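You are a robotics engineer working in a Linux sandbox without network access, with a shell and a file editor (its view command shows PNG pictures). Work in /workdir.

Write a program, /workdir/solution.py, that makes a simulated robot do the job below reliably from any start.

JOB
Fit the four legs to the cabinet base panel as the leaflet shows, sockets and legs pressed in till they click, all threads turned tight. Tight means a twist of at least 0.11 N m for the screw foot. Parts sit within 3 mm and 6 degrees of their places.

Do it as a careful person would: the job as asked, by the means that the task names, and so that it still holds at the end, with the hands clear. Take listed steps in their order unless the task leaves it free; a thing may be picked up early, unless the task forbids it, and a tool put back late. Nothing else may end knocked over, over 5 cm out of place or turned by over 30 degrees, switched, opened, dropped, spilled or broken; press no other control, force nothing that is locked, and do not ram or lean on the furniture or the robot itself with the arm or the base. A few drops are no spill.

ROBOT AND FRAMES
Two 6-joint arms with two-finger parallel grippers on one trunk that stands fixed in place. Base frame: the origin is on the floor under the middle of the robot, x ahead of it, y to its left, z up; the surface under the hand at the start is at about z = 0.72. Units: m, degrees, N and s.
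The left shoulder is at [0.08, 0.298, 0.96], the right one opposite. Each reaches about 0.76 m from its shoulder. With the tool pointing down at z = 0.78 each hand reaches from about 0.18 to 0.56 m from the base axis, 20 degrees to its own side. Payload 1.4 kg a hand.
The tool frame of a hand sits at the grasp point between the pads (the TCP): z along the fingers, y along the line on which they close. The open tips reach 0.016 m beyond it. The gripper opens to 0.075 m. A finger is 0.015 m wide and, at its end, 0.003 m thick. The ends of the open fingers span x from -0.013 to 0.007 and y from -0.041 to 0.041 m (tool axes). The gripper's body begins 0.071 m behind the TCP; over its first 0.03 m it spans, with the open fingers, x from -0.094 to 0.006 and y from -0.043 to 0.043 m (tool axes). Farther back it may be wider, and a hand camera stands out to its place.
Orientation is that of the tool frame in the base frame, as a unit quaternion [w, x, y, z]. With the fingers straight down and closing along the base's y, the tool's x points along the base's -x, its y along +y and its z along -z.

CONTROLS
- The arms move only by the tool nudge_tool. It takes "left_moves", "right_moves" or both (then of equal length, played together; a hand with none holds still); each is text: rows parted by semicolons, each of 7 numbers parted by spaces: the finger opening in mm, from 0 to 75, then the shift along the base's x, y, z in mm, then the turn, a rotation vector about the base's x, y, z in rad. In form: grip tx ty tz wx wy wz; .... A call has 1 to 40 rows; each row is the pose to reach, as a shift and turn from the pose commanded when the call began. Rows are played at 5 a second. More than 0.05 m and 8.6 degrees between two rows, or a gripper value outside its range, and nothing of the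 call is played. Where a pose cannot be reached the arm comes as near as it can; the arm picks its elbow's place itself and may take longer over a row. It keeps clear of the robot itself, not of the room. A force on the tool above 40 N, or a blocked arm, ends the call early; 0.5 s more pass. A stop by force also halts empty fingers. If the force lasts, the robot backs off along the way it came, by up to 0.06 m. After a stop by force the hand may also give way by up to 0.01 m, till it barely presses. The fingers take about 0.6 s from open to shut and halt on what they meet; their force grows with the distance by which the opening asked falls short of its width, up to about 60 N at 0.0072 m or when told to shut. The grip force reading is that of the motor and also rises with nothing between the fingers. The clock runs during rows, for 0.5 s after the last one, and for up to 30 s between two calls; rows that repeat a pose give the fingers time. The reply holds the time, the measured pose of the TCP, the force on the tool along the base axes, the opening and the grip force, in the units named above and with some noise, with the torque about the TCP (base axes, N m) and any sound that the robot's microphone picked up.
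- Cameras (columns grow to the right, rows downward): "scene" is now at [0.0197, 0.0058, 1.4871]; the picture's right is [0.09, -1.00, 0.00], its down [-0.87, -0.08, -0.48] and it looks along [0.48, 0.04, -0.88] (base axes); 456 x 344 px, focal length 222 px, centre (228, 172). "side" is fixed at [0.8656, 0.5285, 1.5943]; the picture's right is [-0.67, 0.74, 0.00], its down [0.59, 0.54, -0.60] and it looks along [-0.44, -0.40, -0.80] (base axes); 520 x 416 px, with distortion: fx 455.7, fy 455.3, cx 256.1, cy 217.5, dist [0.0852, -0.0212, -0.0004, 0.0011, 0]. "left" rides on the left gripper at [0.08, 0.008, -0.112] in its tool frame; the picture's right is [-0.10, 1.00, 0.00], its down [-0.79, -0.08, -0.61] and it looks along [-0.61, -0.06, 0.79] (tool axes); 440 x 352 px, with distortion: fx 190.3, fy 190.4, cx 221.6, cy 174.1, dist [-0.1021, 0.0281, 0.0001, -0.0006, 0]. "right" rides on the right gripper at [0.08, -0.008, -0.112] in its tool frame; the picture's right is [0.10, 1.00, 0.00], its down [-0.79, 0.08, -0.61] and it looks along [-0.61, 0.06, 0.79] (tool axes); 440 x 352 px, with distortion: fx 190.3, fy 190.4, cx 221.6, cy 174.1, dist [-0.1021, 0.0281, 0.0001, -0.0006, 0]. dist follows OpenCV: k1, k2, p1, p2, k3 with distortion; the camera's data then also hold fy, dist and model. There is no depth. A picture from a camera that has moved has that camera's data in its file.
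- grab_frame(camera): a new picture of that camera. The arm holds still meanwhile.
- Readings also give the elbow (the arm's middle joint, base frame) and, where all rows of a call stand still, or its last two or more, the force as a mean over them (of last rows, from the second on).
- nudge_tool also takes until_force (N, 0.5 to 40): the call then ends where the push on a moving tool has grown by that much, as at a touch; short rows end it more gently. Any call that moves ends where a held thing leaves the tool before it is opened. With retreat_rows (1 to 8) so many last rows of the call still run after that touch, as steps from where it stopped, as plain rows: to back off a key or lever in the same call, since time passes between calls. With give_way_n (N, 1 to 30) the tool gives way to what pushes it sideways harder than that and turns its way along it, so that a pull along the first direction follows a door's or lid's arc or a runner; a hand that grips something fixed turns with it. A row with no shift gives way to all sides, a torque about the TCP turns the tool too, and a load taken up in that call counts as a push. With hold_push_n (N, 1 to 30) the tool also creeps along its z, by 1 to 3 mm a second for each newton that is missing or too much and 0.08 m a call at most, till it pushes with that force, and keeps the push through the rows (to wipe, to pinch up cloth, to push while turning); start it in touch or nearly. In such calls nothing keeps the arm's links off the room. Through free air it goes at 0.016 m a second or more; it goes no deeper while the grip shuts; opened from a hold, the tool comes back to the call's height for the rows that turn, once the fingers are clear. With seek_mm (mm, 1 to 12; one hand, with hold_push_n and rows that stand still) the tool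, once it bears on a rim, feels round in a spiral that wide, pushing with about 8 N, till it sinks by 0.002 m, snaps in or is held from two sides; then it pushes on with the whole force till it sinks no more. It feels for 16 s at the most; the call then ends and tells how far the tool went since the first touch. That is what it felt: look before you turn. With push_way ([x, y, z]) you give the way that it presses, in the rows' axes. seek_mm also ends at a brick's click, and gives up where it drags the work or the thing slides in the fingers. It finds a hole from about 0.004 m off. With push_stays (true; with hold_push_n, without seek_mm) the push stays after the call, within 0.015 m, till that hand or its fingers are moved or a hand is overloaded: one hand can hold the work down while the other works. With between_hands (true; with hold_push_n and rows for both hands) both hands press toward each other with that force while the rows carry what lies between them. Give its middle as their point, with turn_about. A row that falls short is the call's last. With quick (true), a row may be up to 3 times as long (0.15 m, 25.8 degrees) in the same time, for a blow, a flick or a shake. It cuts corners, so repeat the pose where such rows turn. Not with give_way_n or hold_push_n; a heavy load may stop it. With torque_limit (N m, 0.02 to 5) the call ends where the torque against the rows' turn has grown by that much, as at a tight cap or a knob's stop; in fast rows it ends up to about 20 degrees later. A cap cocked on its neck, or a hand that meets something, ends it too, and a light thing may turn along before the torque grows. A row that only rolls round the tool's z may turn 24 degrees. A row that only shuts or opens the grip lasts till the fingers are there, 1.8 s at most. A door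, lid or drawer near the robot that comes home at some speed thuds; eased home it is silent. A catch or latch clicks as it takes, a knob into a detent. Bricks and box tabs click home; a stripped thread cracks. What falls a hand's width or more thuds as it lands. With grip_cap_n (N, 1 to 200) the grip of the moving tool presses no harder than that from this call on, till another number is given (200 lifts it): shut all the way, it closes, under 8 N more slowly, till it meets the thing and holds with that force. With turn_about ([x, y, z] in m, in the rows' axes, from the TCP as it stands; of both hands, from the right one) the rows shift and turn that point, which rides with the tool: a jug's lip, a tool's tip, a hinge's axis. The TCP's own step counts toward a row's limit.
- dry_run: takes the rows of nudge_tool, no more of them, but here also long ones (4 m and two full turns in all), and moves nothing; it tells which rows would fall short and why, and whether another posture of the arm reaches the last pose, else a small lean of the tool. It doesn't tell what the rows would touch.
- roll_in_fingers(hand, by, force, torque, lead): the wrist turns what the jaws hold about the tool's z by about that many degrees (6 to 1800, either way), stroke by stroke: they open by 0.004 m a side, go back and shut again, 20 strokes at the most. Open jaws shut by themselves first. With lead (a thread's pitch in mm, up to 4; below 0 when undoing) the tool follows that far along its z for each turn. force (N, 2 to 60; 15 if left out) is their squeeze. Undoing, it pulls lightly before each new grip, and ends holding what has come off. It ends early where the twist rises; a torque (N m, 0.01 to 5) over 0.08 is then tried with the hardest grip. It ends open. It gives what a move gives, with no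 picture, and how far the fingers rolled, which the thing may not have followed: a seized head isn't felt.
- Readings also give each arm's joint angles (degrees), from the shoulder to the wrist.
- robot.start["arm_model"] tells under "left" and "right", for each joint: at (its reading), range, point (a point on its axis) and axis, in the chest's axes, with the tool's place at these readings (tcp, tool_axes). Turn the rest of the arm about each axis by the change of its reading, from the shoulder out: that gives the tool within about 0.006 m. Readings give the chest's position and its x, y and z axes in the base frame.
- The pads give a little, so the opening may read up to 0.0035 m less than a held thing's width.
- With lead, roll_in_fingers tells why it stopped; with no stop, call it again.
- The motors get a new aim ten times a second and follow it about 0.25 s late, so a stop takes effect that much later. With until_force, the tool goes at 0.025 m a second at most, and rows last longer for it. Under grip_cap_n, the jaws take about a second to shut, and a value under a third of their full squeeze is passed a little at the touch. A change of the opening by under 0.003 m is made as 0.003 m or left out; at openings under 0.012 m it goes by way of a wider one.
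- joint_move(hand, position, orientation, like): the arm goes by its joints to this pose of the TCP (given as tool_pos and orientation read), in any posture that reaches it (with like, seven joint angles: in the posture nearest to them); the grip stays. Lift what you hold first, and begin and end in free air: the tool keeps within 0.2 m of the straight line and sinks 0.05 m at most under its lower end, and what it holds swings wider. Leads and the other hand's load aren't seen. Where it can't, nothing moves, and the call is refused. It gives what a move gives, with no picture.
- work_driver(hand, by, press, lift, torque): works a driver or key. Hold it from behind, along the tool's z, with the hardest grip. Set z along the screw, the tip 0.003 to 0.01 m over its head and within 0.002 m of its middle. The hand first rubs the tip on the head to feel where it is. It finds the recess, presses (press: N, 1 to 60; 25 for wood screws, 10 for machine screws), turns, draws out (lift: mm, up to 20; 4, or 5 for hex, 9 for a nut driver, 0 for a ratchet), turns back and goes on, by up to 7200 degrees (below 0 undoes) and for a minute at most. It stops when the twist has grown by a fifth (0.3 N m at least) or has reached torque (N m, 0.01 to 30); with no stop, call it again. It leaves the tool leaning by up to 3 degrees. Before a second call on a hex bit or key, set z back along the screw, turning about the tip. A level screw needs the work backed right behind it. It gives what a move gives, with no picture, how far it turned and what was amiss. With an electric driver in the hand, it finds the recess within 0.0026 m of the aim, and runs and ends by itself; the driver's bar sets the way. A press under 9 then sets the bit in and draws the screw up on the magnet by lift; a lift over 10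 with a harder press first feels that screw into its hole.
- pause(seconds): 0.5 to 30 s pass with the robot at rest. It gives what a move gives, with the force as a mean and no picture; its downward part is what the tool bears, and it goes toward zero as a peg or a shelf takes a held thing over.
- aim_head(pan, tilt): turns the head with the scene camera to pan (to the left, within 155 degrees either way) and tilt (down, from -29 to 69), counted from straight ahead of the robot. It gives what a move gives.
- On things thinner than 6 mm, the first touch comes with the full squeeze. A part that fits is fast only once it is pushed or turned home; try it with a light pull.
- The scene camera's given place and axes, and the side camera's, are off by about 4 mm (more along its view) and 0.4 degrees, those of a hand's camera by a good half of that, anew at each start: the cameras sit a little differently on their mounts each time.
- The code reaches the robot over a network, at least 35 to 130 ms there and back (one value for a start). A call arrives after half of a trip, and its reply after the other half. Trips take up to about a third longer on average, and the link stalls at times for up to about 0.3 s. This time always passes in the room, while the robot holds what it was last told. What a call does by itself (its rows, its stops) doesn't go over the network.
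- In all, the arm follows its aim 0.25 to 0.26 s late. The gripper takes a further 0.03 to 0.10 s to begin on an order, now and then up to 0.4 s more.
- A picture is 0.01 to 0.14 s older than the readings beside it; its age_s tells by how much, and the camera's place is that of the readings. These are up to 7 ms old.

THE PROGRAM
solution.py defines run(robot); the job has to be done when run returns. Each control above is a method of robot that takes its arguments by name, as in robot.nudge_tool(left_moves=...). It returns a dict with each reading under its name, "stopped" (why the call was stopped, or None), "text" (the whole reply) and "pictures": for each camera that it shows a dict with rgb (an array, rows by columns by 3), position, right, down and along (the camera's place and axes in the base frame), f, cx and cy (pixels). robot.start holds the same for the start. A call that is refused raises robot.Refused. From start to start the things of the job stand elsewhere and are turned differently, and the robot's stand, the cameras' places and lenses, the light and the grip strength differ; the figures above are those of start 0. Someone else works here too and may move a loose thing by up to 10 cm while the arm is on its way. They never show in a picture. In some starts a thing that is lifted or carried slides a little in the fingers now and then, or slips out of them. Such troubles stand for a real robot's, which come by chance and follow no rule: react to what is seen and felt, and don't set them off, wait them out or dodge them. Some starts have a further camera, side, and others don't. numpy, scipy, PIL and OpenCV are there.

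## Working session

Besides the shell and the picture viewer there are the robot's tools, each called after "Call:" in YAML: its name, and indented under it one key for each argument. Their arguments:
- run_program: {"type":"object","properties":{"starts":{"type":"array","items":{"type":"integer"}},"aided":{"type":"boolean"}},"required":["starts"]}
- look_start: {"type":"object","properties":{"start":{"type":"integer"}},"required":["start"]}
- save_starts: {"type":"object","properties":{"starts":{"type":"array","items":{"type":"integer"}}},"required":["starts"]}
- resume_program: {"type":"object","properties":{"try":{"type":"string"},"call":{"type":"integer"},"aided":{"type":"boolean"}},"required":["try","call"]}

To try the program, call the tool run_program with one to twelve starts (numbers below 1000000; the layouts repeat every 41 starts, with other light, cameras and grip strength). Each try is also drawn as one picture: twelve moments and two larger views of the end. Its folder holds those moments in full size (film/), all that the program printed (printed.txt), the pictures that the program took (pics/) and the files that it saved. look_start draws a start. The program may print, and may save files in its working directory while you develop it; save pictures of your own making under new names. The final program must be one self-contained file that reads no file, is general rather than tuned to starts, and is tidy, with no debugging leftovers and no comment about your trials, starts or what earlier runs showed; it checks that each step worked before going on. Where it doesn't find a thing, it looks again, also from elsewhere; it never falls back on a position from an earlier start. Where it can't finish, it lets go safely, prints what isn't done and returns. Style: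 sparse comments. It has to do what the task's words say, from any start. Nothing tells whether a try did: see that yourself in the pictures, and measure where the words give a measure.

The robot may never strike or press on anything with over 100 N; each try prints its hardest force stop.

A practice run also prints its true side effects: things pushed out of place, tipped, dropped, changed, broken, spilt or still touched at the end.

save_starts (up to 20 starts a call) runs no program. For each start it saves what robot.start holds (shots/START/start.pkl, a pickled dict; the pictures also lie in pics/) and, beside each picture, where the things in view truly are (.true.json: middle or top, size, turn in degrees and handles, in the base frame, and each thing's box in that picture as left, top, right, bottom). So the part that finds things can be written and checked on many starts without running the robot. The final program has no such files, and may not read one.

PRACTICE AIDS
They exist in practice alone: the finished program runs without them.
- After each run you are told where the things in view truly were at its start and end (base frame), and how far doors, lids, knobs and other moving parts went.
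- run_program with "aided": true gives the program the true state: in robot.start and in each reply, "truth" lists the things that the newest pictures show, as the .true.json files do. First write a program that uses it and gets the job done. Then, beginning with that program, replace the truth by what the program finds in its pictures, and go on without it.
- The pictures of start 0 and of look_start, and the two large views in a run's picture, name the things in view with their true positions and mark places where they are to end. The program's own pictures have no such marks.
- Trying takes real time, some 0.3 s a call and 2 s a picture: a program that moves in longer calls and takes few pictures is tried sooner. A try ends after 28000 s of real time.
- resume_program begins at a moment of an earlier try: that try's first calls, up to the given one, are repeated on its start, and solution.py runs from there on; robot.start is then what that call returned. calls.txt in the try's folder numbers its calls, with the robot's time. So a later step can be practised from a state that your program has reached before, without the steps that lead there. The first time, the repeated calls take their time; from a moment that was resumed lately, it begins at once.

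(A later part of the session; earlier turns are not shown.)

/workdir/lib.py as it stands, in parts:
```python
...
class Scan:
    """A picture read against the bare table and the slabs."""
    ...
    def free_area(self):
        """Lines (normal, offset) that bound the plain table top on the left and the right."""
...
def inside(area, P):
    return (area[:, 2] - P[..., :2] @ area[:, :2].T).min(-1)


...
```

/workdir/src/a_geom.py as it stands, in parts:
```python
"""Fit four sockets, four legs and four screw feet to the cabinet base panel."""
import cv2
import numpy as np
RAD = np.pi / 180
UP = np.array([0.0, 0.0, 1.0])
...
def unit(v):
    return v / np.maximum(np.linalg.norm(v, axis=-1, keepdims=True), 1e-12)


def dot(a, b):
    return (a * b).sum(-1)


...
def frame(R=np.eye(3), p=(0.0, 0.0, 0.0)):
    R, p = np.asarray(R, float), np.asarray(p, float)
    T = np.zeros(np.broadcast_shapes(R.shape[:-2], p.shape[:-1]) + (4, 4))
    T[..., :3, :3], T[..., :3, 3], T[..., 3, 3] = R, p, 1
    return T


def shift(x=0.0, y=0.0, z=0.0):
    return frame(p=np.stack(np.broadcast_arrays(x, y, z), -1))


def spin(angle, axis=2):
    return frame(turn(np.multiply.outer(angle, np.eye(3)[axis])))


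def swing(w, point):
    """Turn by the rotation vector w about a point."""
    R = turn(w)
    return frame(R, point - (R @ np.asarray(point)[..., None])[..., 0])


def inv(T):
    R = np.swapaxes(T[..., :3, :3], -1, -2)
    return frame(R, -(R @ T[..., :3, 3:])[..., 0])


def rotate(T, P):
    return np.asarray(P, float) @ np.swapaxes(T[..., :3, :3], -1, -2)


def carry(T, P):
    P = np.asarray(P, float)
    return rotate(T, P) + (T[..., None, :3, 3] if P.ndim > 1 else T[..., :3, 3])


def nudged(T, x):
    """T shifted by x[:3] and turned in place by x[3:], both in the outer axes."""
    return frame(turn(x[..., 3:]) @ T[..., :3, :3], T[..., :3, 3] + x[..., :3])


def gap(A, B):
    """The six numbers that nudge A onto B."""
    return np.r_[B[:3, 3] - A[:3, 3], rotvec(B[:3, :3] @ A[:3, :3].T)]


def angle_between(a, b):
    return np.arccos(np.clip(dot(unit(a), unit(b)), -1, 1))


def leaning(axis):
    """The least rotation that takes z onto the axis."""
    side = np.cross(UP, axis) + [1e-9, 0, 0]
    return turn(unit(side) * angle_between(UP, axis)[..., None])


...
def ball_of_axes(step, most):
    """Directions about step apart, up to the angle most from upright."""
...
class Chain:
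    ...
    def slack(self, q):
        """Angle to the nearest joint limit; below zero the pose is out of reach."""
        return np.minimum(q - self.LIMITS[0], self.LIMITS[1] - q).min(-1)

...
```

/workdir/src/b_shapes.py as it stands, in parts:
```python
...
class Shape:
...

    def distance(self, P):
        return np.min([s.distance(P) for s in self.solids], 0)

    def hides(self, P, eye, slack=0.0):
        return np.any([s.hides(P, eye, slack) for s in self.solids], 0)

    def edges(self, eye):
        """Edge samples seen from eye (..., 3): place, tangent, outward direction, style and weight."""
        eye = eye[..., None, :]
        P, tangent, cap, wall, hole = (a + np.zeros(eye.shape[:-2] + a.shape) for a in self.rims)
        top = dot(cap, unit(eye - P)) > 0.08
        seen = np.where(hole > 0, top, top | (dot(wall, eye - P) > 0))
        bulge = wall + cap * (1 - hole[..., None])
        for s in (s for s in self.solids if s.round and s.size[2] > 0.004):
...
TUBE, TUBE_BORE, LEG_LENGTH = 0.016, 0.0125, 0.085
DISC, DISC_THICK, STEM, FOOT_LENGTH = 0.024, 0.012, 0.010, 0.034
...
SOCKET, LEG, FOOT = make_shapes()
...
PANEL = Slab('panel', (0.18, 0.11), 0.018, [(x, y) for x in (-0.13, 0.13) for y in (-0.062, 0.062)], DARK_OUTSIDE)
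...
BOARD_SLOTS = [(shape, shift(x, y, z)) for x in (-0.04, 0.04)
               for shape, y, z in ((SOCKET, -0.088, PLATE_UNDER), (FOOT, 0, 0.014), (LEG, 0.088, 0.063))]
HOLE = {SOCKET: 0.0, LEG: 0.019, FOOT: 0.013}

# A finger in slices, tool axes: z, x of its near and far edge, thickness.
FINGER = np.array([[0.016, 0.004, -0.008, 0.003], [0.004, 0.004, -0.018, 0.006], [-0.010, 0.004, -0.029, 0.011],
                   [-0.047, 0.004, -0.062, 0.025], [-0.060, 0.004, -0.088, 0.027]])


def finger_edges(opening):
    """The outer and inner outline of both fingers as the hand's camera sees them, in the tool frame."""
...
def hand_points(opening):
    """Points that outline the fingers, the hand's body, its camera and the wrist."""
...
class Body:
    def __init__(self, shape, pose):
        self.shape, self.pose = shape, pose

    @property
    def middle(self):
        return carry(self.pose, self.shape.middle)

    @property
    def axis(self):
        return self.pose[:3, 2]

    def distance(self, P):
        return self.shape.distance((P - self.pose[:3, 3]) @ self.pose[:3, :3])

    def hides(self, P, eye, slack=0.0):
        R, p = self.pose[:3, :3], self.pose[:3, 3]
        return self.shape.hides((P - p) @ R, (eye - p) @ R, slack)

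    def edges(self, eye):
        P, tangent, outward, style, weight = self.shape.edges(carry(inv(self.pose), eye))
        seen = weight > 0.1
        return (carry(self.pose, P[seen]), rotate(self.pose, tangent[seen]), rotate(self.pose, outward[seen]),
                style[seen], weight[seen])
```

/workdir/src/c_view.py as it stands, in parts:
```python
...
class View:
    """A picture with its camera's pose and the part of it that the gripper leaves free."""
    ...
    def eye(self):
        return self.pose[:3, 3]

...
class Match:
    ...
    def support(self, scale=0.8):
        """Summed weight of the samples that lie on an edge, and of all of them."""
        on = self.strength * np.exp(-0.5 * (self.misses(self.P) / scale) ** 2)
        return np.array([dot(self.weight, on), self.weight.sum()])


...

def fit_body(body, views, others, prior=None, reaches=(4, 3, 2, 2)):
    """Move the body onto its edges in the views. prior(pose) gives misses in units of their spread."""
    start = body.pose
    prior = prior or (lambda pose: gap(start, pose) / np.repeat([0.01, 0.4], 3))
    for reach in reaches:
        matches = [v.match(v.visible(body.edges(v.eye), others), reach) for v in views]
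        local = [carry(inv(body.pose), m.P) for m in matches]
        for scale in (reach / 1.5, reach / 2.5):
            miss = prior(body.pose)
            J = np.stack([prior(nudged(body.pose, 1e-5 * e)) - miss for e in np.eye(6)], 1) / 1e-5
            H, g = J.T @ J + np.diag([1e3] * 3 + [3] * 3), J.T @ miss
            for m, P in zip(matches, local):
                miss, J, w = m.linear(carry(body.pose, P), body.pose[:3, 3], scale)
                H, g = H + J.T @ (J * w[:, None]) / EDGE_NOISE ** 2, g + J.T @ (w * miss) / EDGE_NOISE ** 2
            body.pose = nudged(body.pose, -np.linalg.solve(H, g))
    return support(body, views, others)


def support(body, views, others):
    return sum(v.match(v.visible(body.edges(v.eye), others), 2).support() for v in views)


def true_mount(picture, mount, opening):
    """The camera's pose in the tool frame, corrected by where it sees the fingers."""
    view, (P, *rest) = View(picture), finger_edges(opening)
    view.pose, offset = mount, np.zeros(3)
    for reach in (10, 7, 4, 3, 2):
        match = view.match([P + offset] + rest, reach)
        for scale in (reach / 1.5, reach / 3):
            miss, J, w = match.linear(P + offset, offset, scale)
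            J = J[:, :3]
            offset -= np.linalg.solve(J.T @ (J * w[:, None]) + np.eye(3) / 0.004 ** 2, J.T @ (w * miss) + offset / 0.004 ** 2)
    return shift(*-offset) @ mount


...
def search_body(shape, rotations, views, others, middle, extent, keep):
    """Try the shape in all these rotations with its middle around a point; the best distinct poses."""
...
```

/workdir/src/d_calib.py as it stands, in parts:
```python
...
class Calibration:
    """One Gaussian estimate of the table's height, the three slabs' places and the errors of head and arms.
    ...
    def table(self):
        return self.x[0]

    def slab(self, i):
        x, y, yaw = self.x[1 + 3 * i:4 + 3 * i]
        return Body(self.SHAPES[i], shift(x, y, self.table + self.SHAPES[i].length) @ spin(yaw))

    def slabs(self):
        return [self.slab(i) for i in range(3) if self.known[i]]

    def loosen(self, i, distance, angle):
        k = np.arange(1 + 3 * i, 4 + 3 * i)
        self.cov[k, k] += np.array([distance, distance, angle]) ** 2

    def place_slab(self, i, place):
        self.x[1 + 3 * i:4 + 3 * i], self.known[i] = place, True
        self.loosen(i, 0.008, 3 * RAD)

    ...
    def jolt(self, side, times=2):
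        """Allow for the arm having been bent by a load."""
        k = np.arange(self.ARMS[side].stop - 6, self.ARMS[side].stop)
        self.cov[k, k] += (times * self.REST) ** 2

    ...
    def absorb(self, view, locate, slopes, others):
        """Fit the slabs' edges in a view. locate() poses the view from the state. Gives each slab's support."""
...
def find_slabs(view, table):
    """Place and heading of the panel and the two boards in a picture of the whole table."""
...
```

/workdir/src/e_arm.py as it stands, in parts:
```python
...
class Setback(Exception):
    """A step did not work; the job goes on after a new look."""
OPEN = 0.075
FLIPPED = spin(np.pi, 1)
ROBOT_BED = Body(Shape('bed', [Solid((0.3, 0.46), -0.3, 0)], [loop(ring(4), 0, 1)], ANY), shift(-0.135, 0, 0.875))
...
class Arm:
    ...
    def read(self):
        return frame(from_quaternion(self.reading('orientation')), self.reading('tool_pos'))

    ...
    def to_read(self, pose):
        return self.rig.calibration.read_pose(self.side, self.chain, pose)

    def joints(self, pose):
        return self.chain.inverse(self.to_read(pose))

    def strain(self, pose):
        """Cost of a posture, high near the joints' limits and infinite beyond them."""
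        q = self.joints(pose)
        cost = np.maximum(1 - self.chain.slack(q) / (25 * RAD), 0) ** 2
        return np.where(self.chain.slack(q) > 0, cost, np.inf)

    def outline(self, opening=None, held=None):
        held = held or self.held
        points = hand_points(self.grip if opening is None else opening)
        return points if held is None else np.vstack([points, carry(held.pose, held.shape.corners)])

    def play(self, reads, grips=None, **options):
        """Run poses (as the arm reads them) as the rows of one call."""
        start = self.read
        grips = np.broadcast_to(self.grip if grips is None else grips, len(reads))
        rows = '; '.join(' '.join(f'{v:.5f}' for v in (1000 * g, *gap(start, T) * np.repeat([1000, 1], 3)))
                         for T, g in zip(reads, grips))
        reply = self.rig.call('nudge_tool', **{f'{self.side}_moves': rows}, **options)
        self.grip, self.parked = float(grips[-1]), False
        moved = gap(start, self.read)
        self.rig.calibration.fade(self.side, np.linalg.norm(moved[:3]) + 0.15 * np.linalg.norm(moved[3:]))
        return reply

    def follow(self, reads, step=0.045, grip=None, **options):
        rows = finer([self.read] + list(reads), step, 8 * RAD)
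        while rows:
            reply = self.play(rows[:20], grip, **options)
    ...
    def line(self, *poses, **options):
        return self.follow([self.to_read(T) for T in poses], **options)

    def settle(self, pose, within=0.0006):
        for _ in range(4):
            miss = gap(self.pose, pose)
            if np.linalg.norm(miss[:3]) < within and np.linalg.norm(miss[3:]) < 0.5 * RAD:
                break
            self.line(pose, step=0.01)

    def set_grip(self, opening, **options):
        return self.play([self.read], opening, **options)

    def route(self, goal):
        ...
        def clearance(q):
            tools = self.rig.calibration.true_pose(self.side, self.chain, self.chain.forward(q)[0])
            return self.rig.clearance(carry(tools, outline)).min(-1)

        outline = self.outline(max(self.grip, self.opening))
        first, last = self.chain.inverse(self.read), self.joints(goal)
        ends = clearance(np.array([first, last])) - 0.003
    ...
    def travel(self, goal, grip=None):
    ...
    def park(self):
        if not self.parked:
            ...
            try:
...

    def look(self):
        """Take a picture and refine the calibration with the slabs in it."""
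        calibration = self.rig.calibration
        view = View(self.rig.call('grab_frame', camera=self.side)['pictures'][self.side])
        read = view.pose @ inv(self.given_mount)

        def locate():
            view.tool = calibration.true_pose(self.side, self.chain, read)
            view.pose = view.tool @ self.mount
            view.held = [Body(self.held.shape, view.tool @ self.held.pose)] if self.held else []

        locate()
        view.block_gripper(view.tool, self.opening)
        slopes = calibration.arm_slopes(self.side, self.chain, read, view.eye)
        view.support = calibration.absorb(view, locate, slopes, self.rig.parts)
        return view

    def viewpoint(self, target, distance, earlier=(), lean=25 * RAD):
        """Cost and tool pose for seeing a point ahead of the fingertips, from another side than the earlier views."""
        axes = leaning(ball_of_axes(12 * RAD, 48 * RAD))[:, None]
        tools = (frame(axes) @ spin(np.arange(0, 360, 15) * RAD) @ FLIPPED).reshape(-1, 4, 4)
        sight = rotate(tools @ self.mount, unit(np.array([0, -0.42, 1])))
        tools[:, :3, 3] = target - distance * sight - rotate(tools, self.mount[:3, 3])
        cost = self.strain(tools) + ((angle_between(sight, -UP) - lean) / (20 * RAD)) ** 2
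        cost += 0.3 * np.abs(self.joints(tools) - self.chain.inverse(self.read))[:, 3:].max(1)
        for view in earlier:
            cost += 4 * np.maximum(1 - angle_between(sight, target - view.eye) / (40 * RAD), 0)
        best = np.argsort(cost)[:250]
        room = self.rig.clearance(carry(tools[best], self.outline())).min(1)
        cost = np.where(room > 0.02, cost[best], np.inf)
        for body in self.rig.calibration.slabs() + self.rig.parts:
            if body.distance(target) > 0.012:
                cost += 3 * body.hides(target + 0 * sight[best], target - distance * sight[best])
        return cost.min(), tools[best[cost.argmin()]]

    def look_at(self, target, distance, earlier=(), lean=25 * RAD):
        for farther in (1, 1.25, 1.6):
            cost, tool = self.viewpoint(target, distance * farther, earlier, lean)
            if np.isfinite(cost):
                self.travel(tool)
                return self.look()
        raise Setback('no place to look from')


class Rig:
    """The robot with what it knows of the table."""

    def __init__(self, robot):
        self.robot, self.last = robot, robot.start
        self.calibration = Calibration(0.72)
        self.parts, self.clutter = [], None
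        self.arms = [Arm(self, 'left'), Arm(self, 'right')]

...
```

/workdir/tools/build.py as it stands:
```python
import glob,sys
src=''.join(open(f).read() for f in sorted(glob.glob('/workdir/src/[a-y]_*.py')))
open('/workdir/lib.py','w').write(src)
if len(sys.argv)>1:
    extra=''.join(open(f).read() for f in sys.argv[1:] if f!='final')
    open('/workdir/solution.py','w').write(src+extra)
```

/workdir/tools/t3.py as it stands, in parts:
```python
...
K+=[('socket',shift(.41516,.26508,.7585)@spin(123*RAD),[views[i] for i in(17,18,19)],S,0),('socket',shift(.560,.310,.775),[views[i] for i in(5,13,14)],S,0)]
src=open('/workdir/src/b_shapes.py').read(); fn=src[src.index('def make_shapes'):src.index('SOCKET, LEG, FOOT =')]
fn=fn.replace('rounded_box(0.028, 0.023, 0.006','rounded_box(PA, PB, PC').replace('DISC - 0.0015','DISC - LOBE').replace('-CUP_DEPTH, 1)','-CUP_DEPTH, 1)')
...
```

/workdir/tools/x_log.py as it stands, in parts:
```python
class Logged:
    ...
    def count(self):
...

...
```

View /workdir/v/a.png

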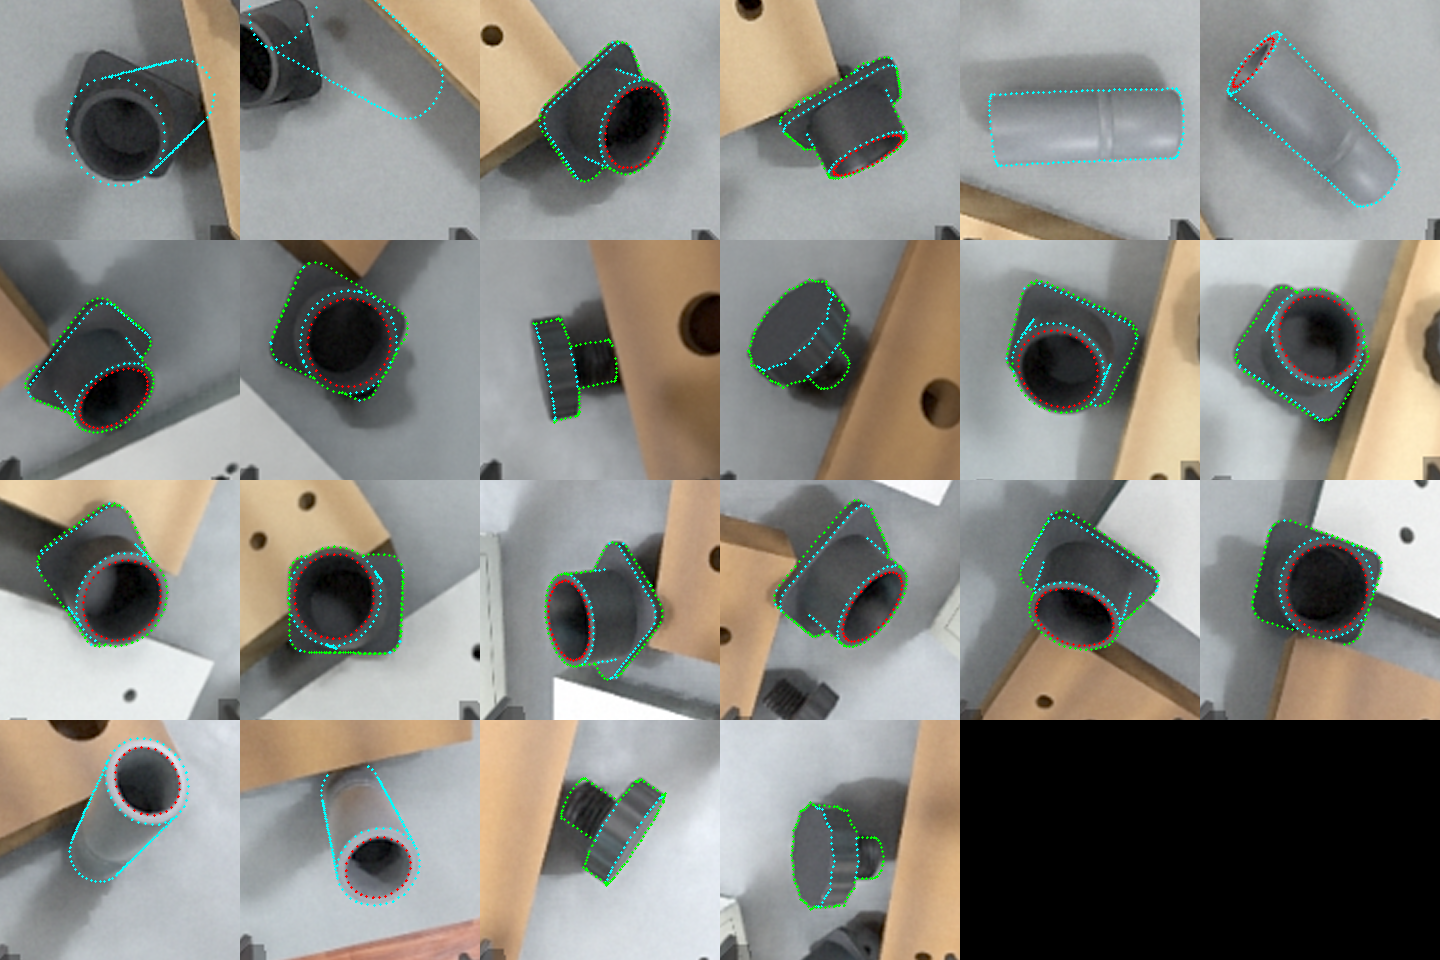

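```bash
cd /workdir; python3 - <<'E'
p='/workdir/src/b_shapes.py'; s=open(p).read()
s=s.replace('''HOLE = {SOCKET: 0.0, LEG: 0.019, FOOT: 0.013}
''','''HOLE = {SOCKET: 0.0, LEG: 0.019, FOOT: 0.013}

# In the leaflet's order: a part's top over the panel once it is set in, and how deep it has gone in by then.
SET_HEIGHT = {SOCKET: 0.028, LEG: 0.090, FOOT: 0.113}
ENTRY = {SOCKET: 0.0104, LEG: 0.023, FOOT: 0.011}
WIDTH = {SOCKET: 0.046, LEG: 2 * TUBE, FOOT: 2 * DISC}
LEAD, THREAD_TURNS = 0.003, 3
''')
s+='''

class Part(Body):
    """A body whose pose follows the slab that it rides on, or else the table."""

    def __init__(self, shape, pose, calibration, slab=None, seat=None):
        self.calibration, self.slab, self.seat = calibration, slab, seat
        self.turned, self.fast = 0.0, False
        super().__init__(shape, pose)

    @property
    def base(self):
        return shift(z=self.calibration.table) if self.slab is None else self.calibration.slab(self.slab).pose

    @property
    def pose(self):
        return self.base @ self.local

    @pose.setter
    def pose(self, pose):
        self.local = inv(self.base) @ pose
'''
s=s.replace('''    def distance(self, P):
        return self.shape.distance((P - self.pose[:3, 3]) @ self.pose[:3, :3])

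    def hides(self, P, eye, slack=0.0):
        R, p = self.pose[:3, :3], self.pose[:3, 3]
        return self.shape.hides((P - p) @ R, (eye - p) @ R, slack)

    def edges(self, eye):
        P, tangent, outward, style, weight = self.shape.edges(carry(inv(self.pose), eye))
        seen = weight > 0.1
        return (carry(self.pose, P[seen]), rotate(self.pose, tangent[seen]), rotate(self.pose, outward[seen]),
                style[seen], weight[seen])
''','''    @property
    def surface(self):
        return carry(self.pose, self.shape.surface)

    def distance(self, P):
        T = self.pose
        return self.shape.distance((P - T[:3, 3]) @ T[:3, :3])

    def hides(self, P, eye, slack=0.0):
        T = self.pose
        return self.shape.hides((P - T[:3, 3]) @ T[:3, :3], (eye - T[:3, 3]) @ T[:3, :3], slack)

    def edges(self, eye):
        T = self.pose
        P, tangent, outward, style, weight = self.shape.edges(carry(inv(T), eye))
        seen = weight > 0.1
        return carry(T, P[seen]), rotate(T, tangent[seen]), rotate(T, outward[seen]), style[seen], weight[seen]
''')
open(p,'w').write(s)

p='/workdir/src/d_calib.py'; s=open(p).read()
s=s.replace('''        return Body(self.SHAPES[i], shift(x, y, self.table + self.SHAPES[i].length) @ spin(yaw))
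''','''        c, s, z = np.cos(yaw), np.sin(yaw), self.table + self.SHAPES[i].length
        return Body(self.SHAPES[i], np.array([[c, -s, 0, x], [s, c, 0, y], [0, 0, 1, z], [0, 0, 0, 1]]))
''')
open(p,'w').write(s)

p='/workdir/src/c_view.py'; s=open(p).read()
s=s.replace('''def fit_body(body, views, others, prior=None, reaches=(4, 3, 2, 2)):
    """Move the body onto its edges in the views. prior(pose) gives misses in units of their spread."""
    start = body.pose
    prior = prior or (lambda pose: gap(start, pose) / np.repeat([0.01, 0.4], 3))
''','''def close_to(guess, across, height, angle):
    return lambda pose: gap(guess, pose) / [across, across, height, angle, angle, 2 * angle]


def fit_body(body, views, others, prior=None, reaches=(4, 3, 2, 2)):
    """Move the body onto its edges in the views. prior(pose) gives misses in units of their spread."""
    prior = prior or close_to(body.pose, 0.01, 0.01, 20 * RAD)
''')
s=s.replace('''def true_mount(''','''def share(held):
    """The part of an outline that was found, given its support."""
    return held[0] / max(held[1], 20)


def true_mount(''')
open(p,'w').write(s)

p='/workdir/src/e_arm.py'; s=open(p).read()
s=s.replace('''        q = self.joints(pose)
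        cost = np.maximum(1 - self.chain.slack(q) / (25 * RAD), 0) ** 2
        return np.where(self.chain.slack(q) > 0, cost, np.inf)

    def outline(self, opening=None, held=None):
        held = held or self.held
        points = hand_points(self.grip if opening is None else opening)
        return points if held is None else np.vstack([points, carry(held.pose, held.shape.corners)])
''','''        slack = self.chain.slack(self.joints(pose)) / RAD
        return np.where(slack > 0, np.maximum(1 - slack / 25, 0) ** 2 + 3 * np.maximum(1 - slack / 5, 0), np.inf)

    def outline(self):
        points = hand_points(max(self.grip, self.opening))
        return np.vstack([points, self.held.surface]) if self.held else points
''')
s=s.replace('''np.linalg.norm(moved[3:]))
        return reply
''','''np.linalg.norm(moved[3:]))
        if self.held and self.opening < 0.75 * WIDTH[self.held.shape]:
            name, self.held = self.held.shape.name, None
            raise Setback(f'the {name} slipped out of the fingers')
        return reply
''')
s=s.replace('''            return self.rig.clearance(carry(tools, outline)).min(-1)

        outline = self.outline(max(self.grip, self.opening))
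''','''            return self.rig.headroom(carry(tools, outline)).min(-1)

        outline = self.outline()
''')
s=s.replace('''    def look(self):
        """Take a picture and refine the calibration with the slabs in it."""
''','''    def look(self, slab=None):
        """Take a picture and refine the calibration with the slabs in it; the given slab has to be seen well."""
''')
s=s.replace('''        view.support = calibration.absorb(view, locate, slopes, self.rig.parts)
        return view

    def viewpoint(self, target, distance, earlier=(), lean=25 * RAD):
''','''        before = calibration.x.copy(), calibration.cov.copy()
        for doubt in (0.004, 0.012, None):
            view.support = calibration.absorb(view, locate, slopes, self.rig.parts)
            if slab not in view.support or share(view.support[slab]) > (0.6 if doubt else 0.45):
                return view
            if doubt:
                calibration.x, calibration.cov = before[0].copy(), before[1].copy()
                calibration.loosen(slab, doubt, 8 * doubt)
                locate()
        self.rig.unsure = True
        raise Setback(f'the {calibration.SHAPES[slab].name} is not where it was')

    def viewpoint(self, target, distance, earlier, along):
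''')
s=s.replace("((angle_between(sight, -UP) - lean) / (20 * RAD)) ** 2","((angle_between(sight, -UP) - 25 * RAD) / (20 * RAD)) ** 2")
s=s.replace('''        best = np.argsort(cost)[:250]
        room = self.rig.clearance(''','''        if along is not None:
            cost += 8 * np.maximum(1 - np.abs(dot(sight, along)) / 0.6, 0)
        best = np.argsort(cost)[:250]
        room = self.rig.headroom(''')
s=s.replace("for body in self.rig.calibration.slabs() + self.rig.parts:\n            if body.distance(target)","for body in self.rig.bodies():\n            if body.distance(target)")
s=s.replace('''    def look_at(self, target, distance, earlier=(), lean=25 * RAD):
        for farther in (1, 1.25, 1.6):
            cost, tool = self.viewpoint(target, distance * farther, earlier, lean)
            if np.isfinite(cost):
                self.travel(tool)
                return self.look()
''','''    def look_at(self, target, distance, earlier=(), along=None, slab=None):
        for farther in (1, 1.15, 1.35, 1.7):
            cost, tool = self.viewpoint(target, distance * farther, earlier, along)
            if np.isfinite(cost):
                self.travel(tool, OPEN)
                return self.look(slab)
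''')
i=s.index('class Rig:')
open(p,'w').write(s[:i].rstrip()+'\n')
E
cat > src/g_rig.py <<'E'


class Rig:
    """The robot with what it knows of the table."""

    def __init__(self, robot):
        self.robot, self.last = robot, robot.start
        self.calibration = Calibration(0.72)
        self.parts, self.area, self.unsure, self.clicks = [], None, True, 0
        self.arms = [Arm(self, 'left'), Arm(self, 'right')]

    def call(self, name, **arguments):
        reply = getattr(self.robot, name)(**arguments)
        if 'left_tool_pos' in reply:
            self.last = reply
        self.clicks += any(sound in str(reply.get('heard')) for sound in ('snap', 'click'))
        return reply

    def bodies(self, but=None):
        return self.calibration.slabs() + [part for part in self.parts if part is not but]

    def missing(self):
        known = [body.shape for body in self.parts + [arm.held for arm in self.arms if arm.held]]
        return [shape for shape in SET_HEIGHT if known.count(shape) < 4]

    def nearest_arm(self, place):
        return min(self.arms, key=lambda arm: np.linalg.norm((place - arm.chain.base)[:2]))

    def open_seats(self, shape):
        """The places still to be filled with parts of this shape."""
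        filled = [part.seat for part in self.parts if part.shape is shape]
        panel = self.calibration.slab(0).pose
        return [Part(shape, panel @ shift(*at + SET_HEIGHT[shape] * UP), self.calibration, 0, seat)
                for seat, at in enumerate(PANEL.seats) if seat not in filled]

    def clearance(self, P, but=None):
        """Distance of points from the table and all that is known to stand on it."""
        height = P[..., 2] - self.calibration.table
        room = np.minimum(height, ROBOT_BED.distance(P))
        if self.area is None:
            return room
        low, high = P.reshape(-1, 3).min(0), P.reshape(-1, 3).max(0)
        for body in self.bodies(but):
            middle, reach = body.middle, body.shape.radius + 0.04
            if np.linalg.norm(middle - np.clip(middle, low, high)) < reach:
                near = (np.abs(P - middle) < reach).all(-1)
                room[near] = np.minimum(room[near], body.distance(P[near]))
        panel = self.calibration.slab(0)
        foot = panel.surface[:, 0].max() + 0.015
        leaflet = np.maximum.reduce([0.92 * (foot - P[..., 0]) + 0.39 * height, height - 0.28,
                                     np.abs(P[..., 1] - panel.middle[1]) - 0.31])
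        return np.minimum.reduce([room, leaflet, np.maximum(inside(self.area, P), height - 0.10)])

    def headroom(self, P):
        """Clearance for a hand on its way, which stays high while parts are unaccounted for."""
        return np.minimum(self.clearance(P), P[..., 2] - self.calibration.table - (0.085 if self.missing() else 0.025))

    def overview(self):
        """A scan of the whole table with the arms out of the way."""
        for arm in self.arms:
            arm.park()
        if np.abs(np.array(self.last['head pan, tilt']) - [0, 60]).max() > 1:
            self.call('aim_head', pan=0, tilt=60)
        calibration = self.calibration
        view = View(self.call('grab_frame', camera='scene')['pictures']['scene'])
        given, slopes = view.pose, np.eye(76)[calibration.HEAD]

        def locate():
            view.pose = nudged(given, calibration.x[calibration.HEAD])

        def lost(least):
            view.support = calibration.absorb(view, locate, slopes, self.parts)
            return [i for i in range(3) if i not in view.support or share(view.support[i]) < least]

        locate()
        for i in range(3):
            calibration.loosen(i, 0.002, 1 * RAD)
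        moved = lost(0.55)
        if moved:
            places = find_slabs(view, calibration.table)
            for i in moved:
                calibration.place_slab(i, places[i])
            if 0 in lost(0.4):
                raise Setback('the panel cannot be made out')
        scan = Scan(view, calibration)
        self.area = scan.free_area()
        return scan
E
cat > src/h_survey.py <<'E'


# ---------------------------------------------------------------- finding the parts

def rotations_of(shape):
    R = leaning(ball_of_axes(12 * RAD, 180 * RAD))
    return (R[:, None] @ spin(np.arange(0, 180, 15) * RAD)[:, :3, :3]).reshape(-1, 3, 3) if shape is SOCKET else R


def merit(held):
    return held[0] - 0.3 * held[1]


def recognise(rig, views, place):
    """The missing, resting part that best explains the edges around a place, or None."""
    best, others = (10, None), rig.bodies()
    for shape in rig.missing():
        extent = (0.036, 0.036, 0.024) if shape is LEG else (0.024, 0.024, 0.016)
        middle = place + (0.012 if shape is LEG else 0.004) * UP
        for body in search_body(shape, rotations_of(shape), views, others, middle, extent, 6):
            held = fit_body(body, views, others)
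            rest = min([body.surface[:, 2].min() - rig.calibration.table] + [b.distance(body.surface).min() for b in others])
            if share(held) > 0.42 and -0.005 < rest < 0.006 and merit(held) > best[0]:
                best = (merit(held), body)
    return best[1]


def inspect(rig, place):
    """Look at a place from two or three sides and note the part there, if any."""
    arm, others = rig.nearest_arm(place), rig.bodies()
    views = [arm.look_at(place, 0.2)]
    dark, odd = Scan(views[0], rig.calibration).spots(rig.area, rig.parts)
    place = next((spot for _, spot in dark + odd if np.linalg.norm(spot - place) < 0.04), place)
    views.append(arm.look_at(place, 0.2, views))
    body = recognise(rig, views, place)
    if body and (body.shape is LEG or share(support(body, views, others)) < 0.6):
        views.append(arm.look_at(body.middle, 0.18, views, body.axis if body.shape is LEG else None))
        options = [body] + [Body(LEG, body.pose @ shift(z=-LEG_LENGTH) @ FLIPPED)] * (body.shape is LEG)
        body = max(options, key=lambda option: merit(fit_body(option, views, others)))
        if share(support(body, views[-1:], others)) < 0.35:
            body = None
    if body:
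        under = [i for i, slab in enumerate(rig.calibration.slabs()) if slab.distance(body.middle - 0.03 * UP) < 0]
        rig.parts.append(Part(body.shape, body.pose, rig.calibration, *under[:1]))


def check_places(rig, slab, places):
    """Note the parts that stand at these (shape, pose on the slab) places."""
    calibration, views = rig.calibration, []
    for aim, distance in ((0.5, 0.3), (1, 0.25)):
        target = carry(calibration.slab(slab).pose, np.mean([T[:3, 3] for _, T in places], 0))
        target[1] = aim * target[1] + (1 - aim) * calibration.slab(0).middle[1]
        views.append(rig.nearest_arm(target).look_at(target, distance, views, slab=slab))
    for shape, local in sorted(places, key=lambda place: -place[1][2, 3]):
        part = Part(shape, calibration.slab(slab).pose @ local, calibration, slab)
        if shape in rig.missing() and all(other.distance(part.middle) > 0 for other in rig.parts):
            held = fit_body(part, views, rig.bodies(), close_to(part.pose, 0.0015, 0.0005, 1 * RAD))
            if share(held) > 0.33:
                rig.parts.append(part)


def follow_up(rig, scan, least):
    """Inspect the spots of a scan, strongest first, while parts are missing."""
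    tried = []
    while rig.missing() and len(tried) < 10:
        dark, odd = scan.spots(rig.area, rig.parts)
        spots = [(s / 1.3, place) for s, place in odd]
        if rig.missing() != [LEG]:
            spots = dark + spots
        spots = [place for s, place in spots if s > least and all(np.linalg.norm(place - t) > 0.035 for t in tried)]
        if not spots:
            return
        tried.append(spots[0])
        inspect(rig, spots[0])


def survey(rig):
    """Look, more closely each round, until all twelve parts are known."""
    for effort in range(4):
        if effort == 2:
            rig.parts = [part for part in rig.parts if part.seat is not None]
        scan = rig.overview()
        if effort == 2 or not rig.parts:
            for slab in (1, 2):
                check_places(rig, slab, BOARD_SLOTS)
        follow_up(rig, scan, 1.2 if effort else 1.6)
        if effort == 1 and rig.missing():
            for seat in next((seats for seats in map(rig.open_seats, SET_HEIGHT) if seats), []):
                check_places(rig, 0, [(seat.shape, seat.local)])
        if effort == 3:
            for y, x in ((y, x) for y in np.arange(-0.6, 0.7, 0.24) for x in (0.33, 0.58)):
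                place = np.array([x, y, rig.calibration.table])
                if rig.missing() and inside(rig.area, place) > -0.05:
                    follow_up(rig, Scan(rig.nearest_arm(place).look_at(place, 0.3), rig.calibration), 1.4)
        if not rig.missing():
            break
    rig.unsure = False
E
cat > src/i_plan.py <<'E'


# ---------------------------------------------------------------- planning grasps

PAD = np.array([-0.003, 0.0, 0.006])
AZIMUTHS, PITCHES = np.arange(0, 360, 10) * RAD, np.arange(-175, 181, 5) * RAD
GRIP_DEPTH = {SOCKET: (0.008, 0.012), LEG: (0.018, 0.067), FOOT: (0.0005, 0.0115)}
REST_TILTS = {SOCKET: (0, 88), LEG: (0, 90), FOOT: (0, 55, 90)}
SPARE, HOVER = 0.016, 0.04


def grasp(shape, azimuth, pitch):
    """The tool's pose in the part's frame; the fingers close across the part's axis."""
    depth = np.interp(np.abs(pitch), [60 * RAD, 120 * RAD], GRIP_DEPTH[shape])
    return shift(z=-depth) @ spin(azimuth) @ FLIPPED @ spin(-np.asarray(pitch), 1) @ shift(*-PAD)


GRASPS = {shape: grasp(shape, AZIMUTHS[None], PITCHES[:, None]) for shape in SET_HEIGHT}


def backed(tool, distance):
    """The tool drawn back as nearly upward as the open fingers allow."""
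    closing = tool[..., :3, 1]
    return frame(p=distance * unit(UP - closing * closing[..., 2:])) @ tool


def hand_cost(arm, body, tools, mover, heights=(0, 0.015, 0.045)):
    """Cost of these tool poses at a body, with the way to them; the mover is the part that the body stands for."""
    tilt = angle_between(tools[..., :3, 2], -UP)
    near = np.linalg.norm((body.middle - arm.chain.base)[:2]) < 0.8
    cost = np.where(near & (tilt < 62 * RAD), (tilt / (45 * RAD)) ** 2, np.inf)
    live = np.isfinite(cost)
    if live.any():
        cost[live] += np.maximum(*(arm.strain(backed(tools[live], h)) for h in (0, heights[-1])))
    spare = np.full(cost.shape, np.inf)
    for h, wider in [(0, 0)] + [(h, SPARE) for h in heights]:
        live = np.isfinite(cost) & (spare > 0)
        if live.any():
            points = hand_points(WIDTH[body.shape] + wider)
            P = carry(backed(tools[live], h), points)
            room = arm.rig.clearance(P, mover)
            if wider:
                room = np.minimum(room, body.distance(P))
            spare[live] = np.minimum(spare[live], (room - 0.001 - 0.08 * np.clip(0.004 - points[:, 2], 0, 0.1)).min(-1))
    return cost + np.where(spare > 0, 0.6 * np.maximum(1 - spare / 0.004, 0), np.inf)


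def grasp_costs(rig, body, mover):
    """For each arm, the cost of every grasp (pitch by azimuth) of the body."""
    way = np.vstack([body.surface, body.surface + 0.02 * UP])
    blocked = body is not mover and any(p.distance(way).min() < 0.004 for p in rig.parts if p is not mover and p.seat is None)
    return np.array([hand_cost(arm, body, body.pose @ GRASPS[body.shape], mover) for arm in rig.arms]) + (np.inf if blocked else 0)


def paired(pick, put):
    """Cost of taking and setting down with one grasp, by spin of the goal, arm, pitch and azimuth."""
    return np.array([pick + np.roll(put, -k, -1) for k in range(len(AZIMUTHS))])


def seat_spins(shape):
    """Cost of each spin of a part in its seat: a socket's dowels allow two."""
    return np.where((shape is not SOCKET) | (np.abs(np.sin(AZIMUTHS)) < 1e-6), 0, np.inf)


class Move:
    """The cheapest way to bring a part to a goal with one grasp."""

    def __init__(self, rig, part, goal, pick, put, spins):
        cost = paired(pick, put) + spins[:, None, None, None]
        k, a, i, j = np.unravel_index(cost.argmin(), cost.shape)
        self.cost, self.arm, self.part, self.hold = cost.min(), rig.arms[a], part, GRASPS[part.shape][i, j]
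        self.goal = Part(part.shape, goal.pose @ spin(AZIMUTHS[k]), rig.calibration, goal.slab, goal.seat)


def free_spots(rig, mover):
    """Roomy places on the table in easy reach: of each arm, and of both."""
    grid = np.stack(np.meshgrid(np.arange(0.26, 0.62, 0.015), np.arange(-0.65, 0.65, 0.015), rig.calibration.table), -1).reshape(-1, 3)
    room = np.min([body.distance(grid + 0.01 * UP) for body in rig.bodies(mover)] + [inside(rig.area, grid) - 0.03], 0)
    cramp = np.where(room > 0.045, 3 * np.maximum(0.1 - room, 0), np.inf)
    reach = [np.abs(np.linalg.norm((grid - arm.chain.base)[:, :2], axis=1) - 0.33) + 0.1 * np.abs(grid[:, 1] - arm.chain.base[1])
             for arm in rig.arms]
    return [grid[(cramp + r).argmin()] for r in reach + [np.maximum(*reach)]]


def resting(rig, shape, spot, tilt=0.0, heading=0.0):
    pose = spin(heading) @ spin(tilt, 1)
    lowest = rotate(pose @ spin(AZIMUTHS), shape.corners)[..., 2].min()
    return Part(shape, shift(*spot - rotate(pose, shape.middle) * [1, 1, 0] - lowest * UP) @ pose, rig.calibration)


def detour(rig, part, pick, put=None):
    """A move that sets the part down where it can be taken for the goal with these grasp costs, or None."""
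    shape, spots, n = part.shape, free_spots(rig, part), len(AZIMUTHS)
    upright = [grasp_costs(rig, resting(rig, shape, spot), part) for spot in spots]
    for tilt in REST_TILTS[shape]:
        moves = []
        for spot, standing in zip(spots, upright):
            for heading in AZIMUTHS[::4] if tilt else [0]:
                rest = resting(rig, shape, spot, tilt * RAD, heading)
                costs = grasp_costs(rig, rest, part) if tilt else standing
                onward = np.zeros(n)
                if put is not None:
                    direct = paired(costs, put).min((1, 2, 3))
                    onward = np.array([(np.roll(direct, k) + seat_spins(shape)).min() for k in range(n)])
                if tilt:
                    onward = np.minimum(onward, 5 + min(paired(costs, other).min() for other in upright))
                moves.append(Move(rig, part, rest, pick, costs, onward))
        best = min(moves, key=lambda move: move.cost)
        if np.isfinite(best.cost):
            return best
    return None


def plan(rig, shape):
    """The next move for this shape: far seats first, each with the part that suits the whole best."""
    parts = [part for part in rig.parts if part.shape is shape and part.seat is None]
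    seats = sorted(rig.open_seats(shape), key=lambda s: -np.linalg.norm((s.middle - rig.nearest_arm(s.middle).chain.base)[:2]))
    seats = seats[:len(parts)]
    picks = [grasp_costs(rig, part, part) for part in parts]
    puts = [[grasp_costs(rig, seat, part) for part in parts] for seat in seats]
    moves = [[Move(rig, part, seat, pick, put, seat_spins(shape)) for part, pick, put in zip(parts, picks, row)]
             for seat, row in zip(seats, puts)]

    def price(move):
        return min(move.cost, 7) + 2 * np.linalg.norm(move.part.middle - move.goal.middle)

    order = min(permutations(range(len(parts)), len(seats)), key=lambda o: sum(price(row[k]) for row, k in zip(moves, o)))
    for row, costs, k in zip(moves, puts, order):
        if row[k].cost < 7:
            return row[k]
        if np.isfinite(costs[k]).any():
            options = [move for move in (detour(rig, parts[k], picks[k], costs[k]), row[k]) if move and np.isfinite(move.cost)]
            if options:
                return options[0]
    direct = min((move for row in moves for move in row), key=lambda move: move.cost, default=None)
    if direct and np.isfinite(direct.cost):
        return direct
    targets = [body.middle for body in seats + [part for part, pick in zip(parts, picks) if not np.isfinite(pick).any()]]
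    for part in rig.parts:
        if part.seat is None and any(0 < np.linalg.norm(part.middle - target) < 0.11 for target in targets):
            move = detour(rig, part, grasp_costs(rig, part, part))
            if move:
                return move
    rig.parts = [part for part in rig.parts if part not in parts]
    raise Setback(f'no {shape.name} can be brought to its place')
E
sed -i 's/^import cv2$/from itertools import permutations\n\nimport cv2/' src/a_geom.py
cat > src/j_hands.py <<'E'


# ---------------------------------------------------------------- handling

def confirm(arm, part):
    """Look at the part once more and correct its pose."""
    view, others = arm.look(part.slab), arm.rig.bodies(part)
    held = fit_body(part, [view], others, close_to(part.pose, 0.0025, 0.0004, 1.5 * RAD), (6, 4, 3, 2, 2))
    if share(held) < 0.4:
        arm.rig.parts.remove(part)
        raise Setback(f'the {part.shape.name} is not where it was seen')
    return held


def after_contact(arm, slab):
    calibration = arm.rig.calibration
    calibration.jolt(arm.side)
    for i in range(3):
        if i == slab or calibration.slab(i).distance(arm.pose[:3, 3]) < 0.05:
            calibration.loosen(i, 0.0015, 0.7 * RAD)


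def descend(arm, tool):
    """Go the last stretch slowly, and give up at a touch."""
    for force in (12, 18):
        reply = arm.line(tool, step=0.005, until_force=force)
        if not reply['stopped'] or np.linalg.norm(gap(arm.pose, tool)[:3]) < 0.002:
            return arm.settle(tool)
    raise Setback('the fingers met something on their way down')


def take(arm, part, hold):
    rig, shape = arm.rig, part.shape
    arm.travel(backed(part.pose @ hold, HOVER), WIDTH[shape] + SPARE)
    confirm(arm, part)
    arm.line(backed(part.pose @ hold, 0.025), step=0.012)
    descend(arm, part.pose @ hold)
    confirm(arm, part)
    arm.settle(part.pose @ hold, 0.001)
    pose = inv(arm.pose) @ part.pose
    arm.set_grip(0, grip_cap_n=200)
    rig.parts.remove(part)
    if abs(arm.opening + 0.001 - WIDTH[shape]) > 0.004:
        raise Setback(f'the fingers did not close on the {shape.name} as they should')
    point = carry(pose, hold[:3, 3] * UP)
    centred = shift(y=-point[1]) @ swing(np.cross(pose[:3, 2], unit(pose[:3, 2] * [1, 0, 1])), point)
    arm.held = Body(shape, centred @ pose)
    after_contact(arm, part.slab)
    arm.line(shift(z=0.045) @ arm.pose, step=0.012)
    look_in_hand(arm)


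def look_in_hand(arm, slab=None):
    """See how the held part sits. It may have slid or swung, but stays midway between the pads."""
    view, guess, others = arm.look(slab), arm.held.pose, arm.rig.bodies()
    point = carry(inv(guess), PAD) * UP
    view.held = []

    def prior(pose):
        P = inv(view.tool) @ pose
        slide = rotate(view.tool, carry(P, point) - carry(guess, point)) / [0.0005, 0.0005, 0.003]
        return np.r_[slide, gap(guess, P)[3:] / (2 * RAD), carry(P, point)[1] / 0.0005, P[1, 2] / (0.7 * RAD)]

    best = (np.zeros(2), None)
    for sag, swung in [(0, 0)] + [(s, a) for s in (0, 0.006, 0.012) for a in (0, -12, 12) if s or a]:
        body = Body(arm.held.shape, shift(z=-sag) @ view.tool @ swing([0, swung * RAD, 0], PAD) @ guess)
        held = fit_body(body, [view], others, prior, (5, 3, 2, 2))
        best = max(best, (held, body), key=lambda option: share(option[0]))
        if share(best[0]) > 0.6:
            break
    if share(best[0]) < 0.35:
        raise Setback(f'the {arm.held.shape.name} cannot be made out in the hand')
    arm.held = Body(arm.held.shape, inv(view.tool) @ best[1].pose)
    return best[0]


def above(arm, goal, height):
    """The tool pose that holds the part so high over its goal."""
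    return shift(z=height) @ goal.pose @ inv(arm.held.pose)


def height_over(arm, goal):
    return (arm.pose @ arm.held.pose - goal.pose)[2, 3]


def push_down(arm, force, rows, **options):
    return arm.play([arm.read] * rows, hold_push_n=force, push_way=[0, 0, -1], **options)


def set_in(arm, goal):
    """Lower the held part into its seat."""
    entry = ENTRY[goal.shape]
    arm.travel(above(arm, goal, entry + 0.025))
    for attempt in range(3):
        look_in_hand(arm, 0)
        arm.line(above(arm, goal, entry + 0.005), step=0.01)
        look_in_hand(arm, 0)
        arm.settle(above(arm, goal, entry + 0.003), 0.0004)
        push_down(arm, 4, 8 + round(entry / 0.004))
        if height_over(arm, goal) > 0.55 * entry:
            push_down(arm, 10, 3, seek_mm=4 + 2 * attempt)
        after_contact(arm, 0)
        if height_over(arm, goal) < 0.55 * entry:
            return
        arm.line(shift(z=0.015) @ arm.pose, step=0.008)
    raise Setback(f'the {goal.shape.name} did not go in')


def press_home(arm, clicks):
    for force in (18, 30, 30):
        if arm.rig.clicks == clicks:
            push_down(arm, force, 10)
    after_contact(arm, 0)
    if arm.rig.clicks == clicks:
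        arm.line(shift(z=0.05) @ arm.pose, step=0.008)
        raise Setback(f'the {arm.held.shape.name} did not click')


def let_go(arm, goal):
    arm.play([shift(z=0.001) @ arm.read] * 2)
    arm.held = None
    arm.rig.parts.append(goal)
    arm.set_grip(WIDTH[goal.shape] + SPARE)
    arm.line(backed(arm.pose, 0.045), step=0.012)
    after_contact(arm, goal.slab)


def set_down(arm, goal):
    """Stand or lay the held part on the table, then see how it has come to rest."""
    arm.travel(above(arm, goal, 0.03))
    look_in_hand(arm)
    arm.line(above(arm, goal, 0.005), step=0.01)
    arm.settle(above(arm, goal, 0.004), 0.001)
    push_down(arm, 2, 8)
    let_go(arm, goal)
    arm.rig.parts.remove(goal)
    inspect(arm.rig, goal.middle * [1, 1, 0] + (arm.rig.calibration.table + 0.022) * UP)


def carry_out(move):
    arm, goal = move.arm, move.goal
    take(arm, move.part, move.hold)
    if goal.seat is None:
        return set_down(arm, goal)
    clicks = arm.rig.clicks
    set_in(arm, goal)
    if goal.shape is not FOOT:
        press_home(arm, clicks)
        goal.fast = True
    let_go(arm, goal)


# ---------------------------------------------------------------- screwing

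def best_stroke(rig, foot):
    """Arm, pitch, first azimuth and length of the best clockwise stroke at a foot."""
    step, best = 5 * RAD, (0, None)
    azimuths, pitches = np.arange(72) * step, np.arange(0, 56, 5) * RAD
    lowest = Body(FOOT, shift(z=foot.turned / (2 * np.pi) * LEAD - THREAD_TURNS * LEAD) @ foot.pose)
    for arm in rig.arms:
        tools = lowest.pose @ shift(z=-0.002) @ grasp(FOOT, azimuths[None], pitches[:, None])
        for pitch, costs in zip(pitches, hand_cost(arm, lowest, tools, foot, (0, 0.012))):
            run = 0
            for k in range(2 * len(azimuths)):
                run = run + 1 if costs[k % len(azimuths)] < 3.2 else 0
                length = min(run - 1, 30) * step
                best = max(best, (length - 0.5 * pitch, (arm, pitch, k * step - (run - 1) * step / 2 + length / 2, length)),
                           key=lambda option: option[0])
    if best[1] is None:
        raise Setback('no room to turn the foot')
    return best[1]


def twist(arm, foot, angle, step, torque):
    """Turn the gripped foot clockwise, following its thread. Gives the angle made and whether the twist rose."""
    start, turned, stopped = arm.pose, 0.0, None
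    while angle - turned > 3 * RAD and not stopped:
        before, axis = arm.pose, foot.pose[:3, 3]
        steps = np.linspace(turned, angle, int((angle - turned) / step) + 2)[1:21]
        poses = shift(z=-LEAD * steps / (2 * np.pi)) @ swing(np.outer(-steps, UP), axis) @ start
        stopped = arm.play(arm.to_read(poses), torque_limit=torque)['stopped']
        turned -= gap(before, arm.pose)[5]
        if steps[-1] > angle - 1e-6:
            break
    return turned, 'torque' in str(stopped)


def screw_tight(rig, foot):
    arm, pitch, first, length = best_stroke(rig, foot)
    thread, opening = THREAD_TURNS * 2 * np.pi, WIDTH[FOOT] + SPARE

    def tool(azimuth):
        return foot.pose @ shift(z=-0.002) @ grasp(FOOT, azimuth, pitch)

    arm.travel(backed(tool(first), 0.025), opening)
    arm.look(0)
    descend(arm, tool(first))
    while not foot.fast:
        if foot.turned > 1.6 * thread:
            rig.parts.remove(foot)
            raise Setback('the foot does not get tight')
        arm.look(0)
        arm.settle(tool(first))
        arm.set_grip(0, grip_cap_n=12)
        if abs(arm.opening - WIDTH[FOOT]) > 0.005:
            rig.parts.remove(foot)
            raise Setback('the fingers did not close on the foot')
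        slow = foot.turned + length > thread - 60 * RAD
        turned, rose = twist(arm, foot, length, (4 if slow else 7.5) * RAD, 0.2)
        if rose and foot.turned + turned > thread - 120 * RAD and length - turned > 8 * RAD:
            more, foot.fast = twist(arm, foot, 8 * RAD, 1 * RAD, 0.1)
            turned += more
        foot.pose = shift(z=-LEAD * (min(foot.turned + turned, thread) - min(foot.turned, thread)) / (2 * np.pi)) @ foot.pose
        foot.turned += turned
        arm.set_grip(opening)
        after_contact(arm, 0)
        if not foot.fast:
            arm.line(*tool(np.linspace(first - turned, first, int(turned / (7.5 * RAD)) + 2)[1:]))
    arm.line(backed(arm.pose, 0.04), step=0.012)
E
cat > src/k_job.py <<'E'


# ---------------------------------------------------------------- the job

def put_aside(arm):
    """Free the hand of its part on the nearest spot where it can be set down."""
    rig, shape, options = arm.rig, arm.held.shape, []
    for spot in free_spots(rig, None):
        for tilt in REST_TILTS[shape]:
            for heading in AZIMUTHS[::4] if tilt else [0]:
                rest = resting(rig, shape, spot, tilt * RAD, heading)
                costs = hand_cost(arm, rest, rest.pose @ spin(AZIMUTHS) @ inv(arm.held.pose), None) + tilt
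                options.append((costs.min(), rest.pose @ spin(AZIMUTHS[costs.argmin()])))
    set_down(arm, Part(shape, min(options, key=lambda option: option[0])[1], rig.calibration))


def withdraw(arm):
    """Open an empty hand and bring it up out of whatever it is near."""
    if not arm.held and arm.grip == 0:
        arm.set_grip(min(max(arm.opening + SPARE, 0.05), OPEN), grip_cap_n=200)
    if not arm.parked and arm.rig.clearance(carry(arm.pose, arm.outline())).min() < 0.02:
        arm.line(backed(arm.pose, HOVER), step=0.01, until_force=20)


def undone(rig):
    fitted = [part.shape for part in rig.parts if part.fast]
    return {shape: 4 - fitted.count(shape) for shape in SET_HEIGHT if fitted.count(shape) < 4}


def advance(rig):
    """Do the next thing that is due."""
    for arm in rig.arms:
        if arm.held:
            return put_aside(arm)
    if rig.unsure:
        return survey(rig)
    for part in rig.parts:
        if part.seat is not None and not part.fast:
            return screw_tight(rig, part)
    shape = next(iter(undone(rig)))
    if not any(part.shape is shape and part.seat is None for part in rig.parts):
        raise Setback(f'no {shape.name} is to be seen')
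    carry_out(plan(rig, shape))
    rig.unsure = bool(rig.missing())


def work(rig):
    setbacks, troubled = 0, False
    for _ in range(90):
        try:
            if troubled:
                troubled = False
                for arm in rig.arms:
                    withdraw(arm)
            if setbacks > 14 or not undone(rig):
                break
            advance(rig)
        except (Setback, rig.robot.Refused) as trouble:
            print('Setback:', trouble)
            setbacks, troubled, rig.unsure = setbacks + 1, True, True
    for arm in rig.arms:
        arm.park()
    left = ', '.join(f'{count} {shape.name}(s)' for shape, count in undone(rig).items())
    print(f'Not fitted: {left}.' if left else 'All sockets and legs have clicked and all feet are tight.')


def run(robot):
    work(Rig(robot))
E
python3 tools/build.py; python3 -c "import lib"
```

```text
(no output)
```

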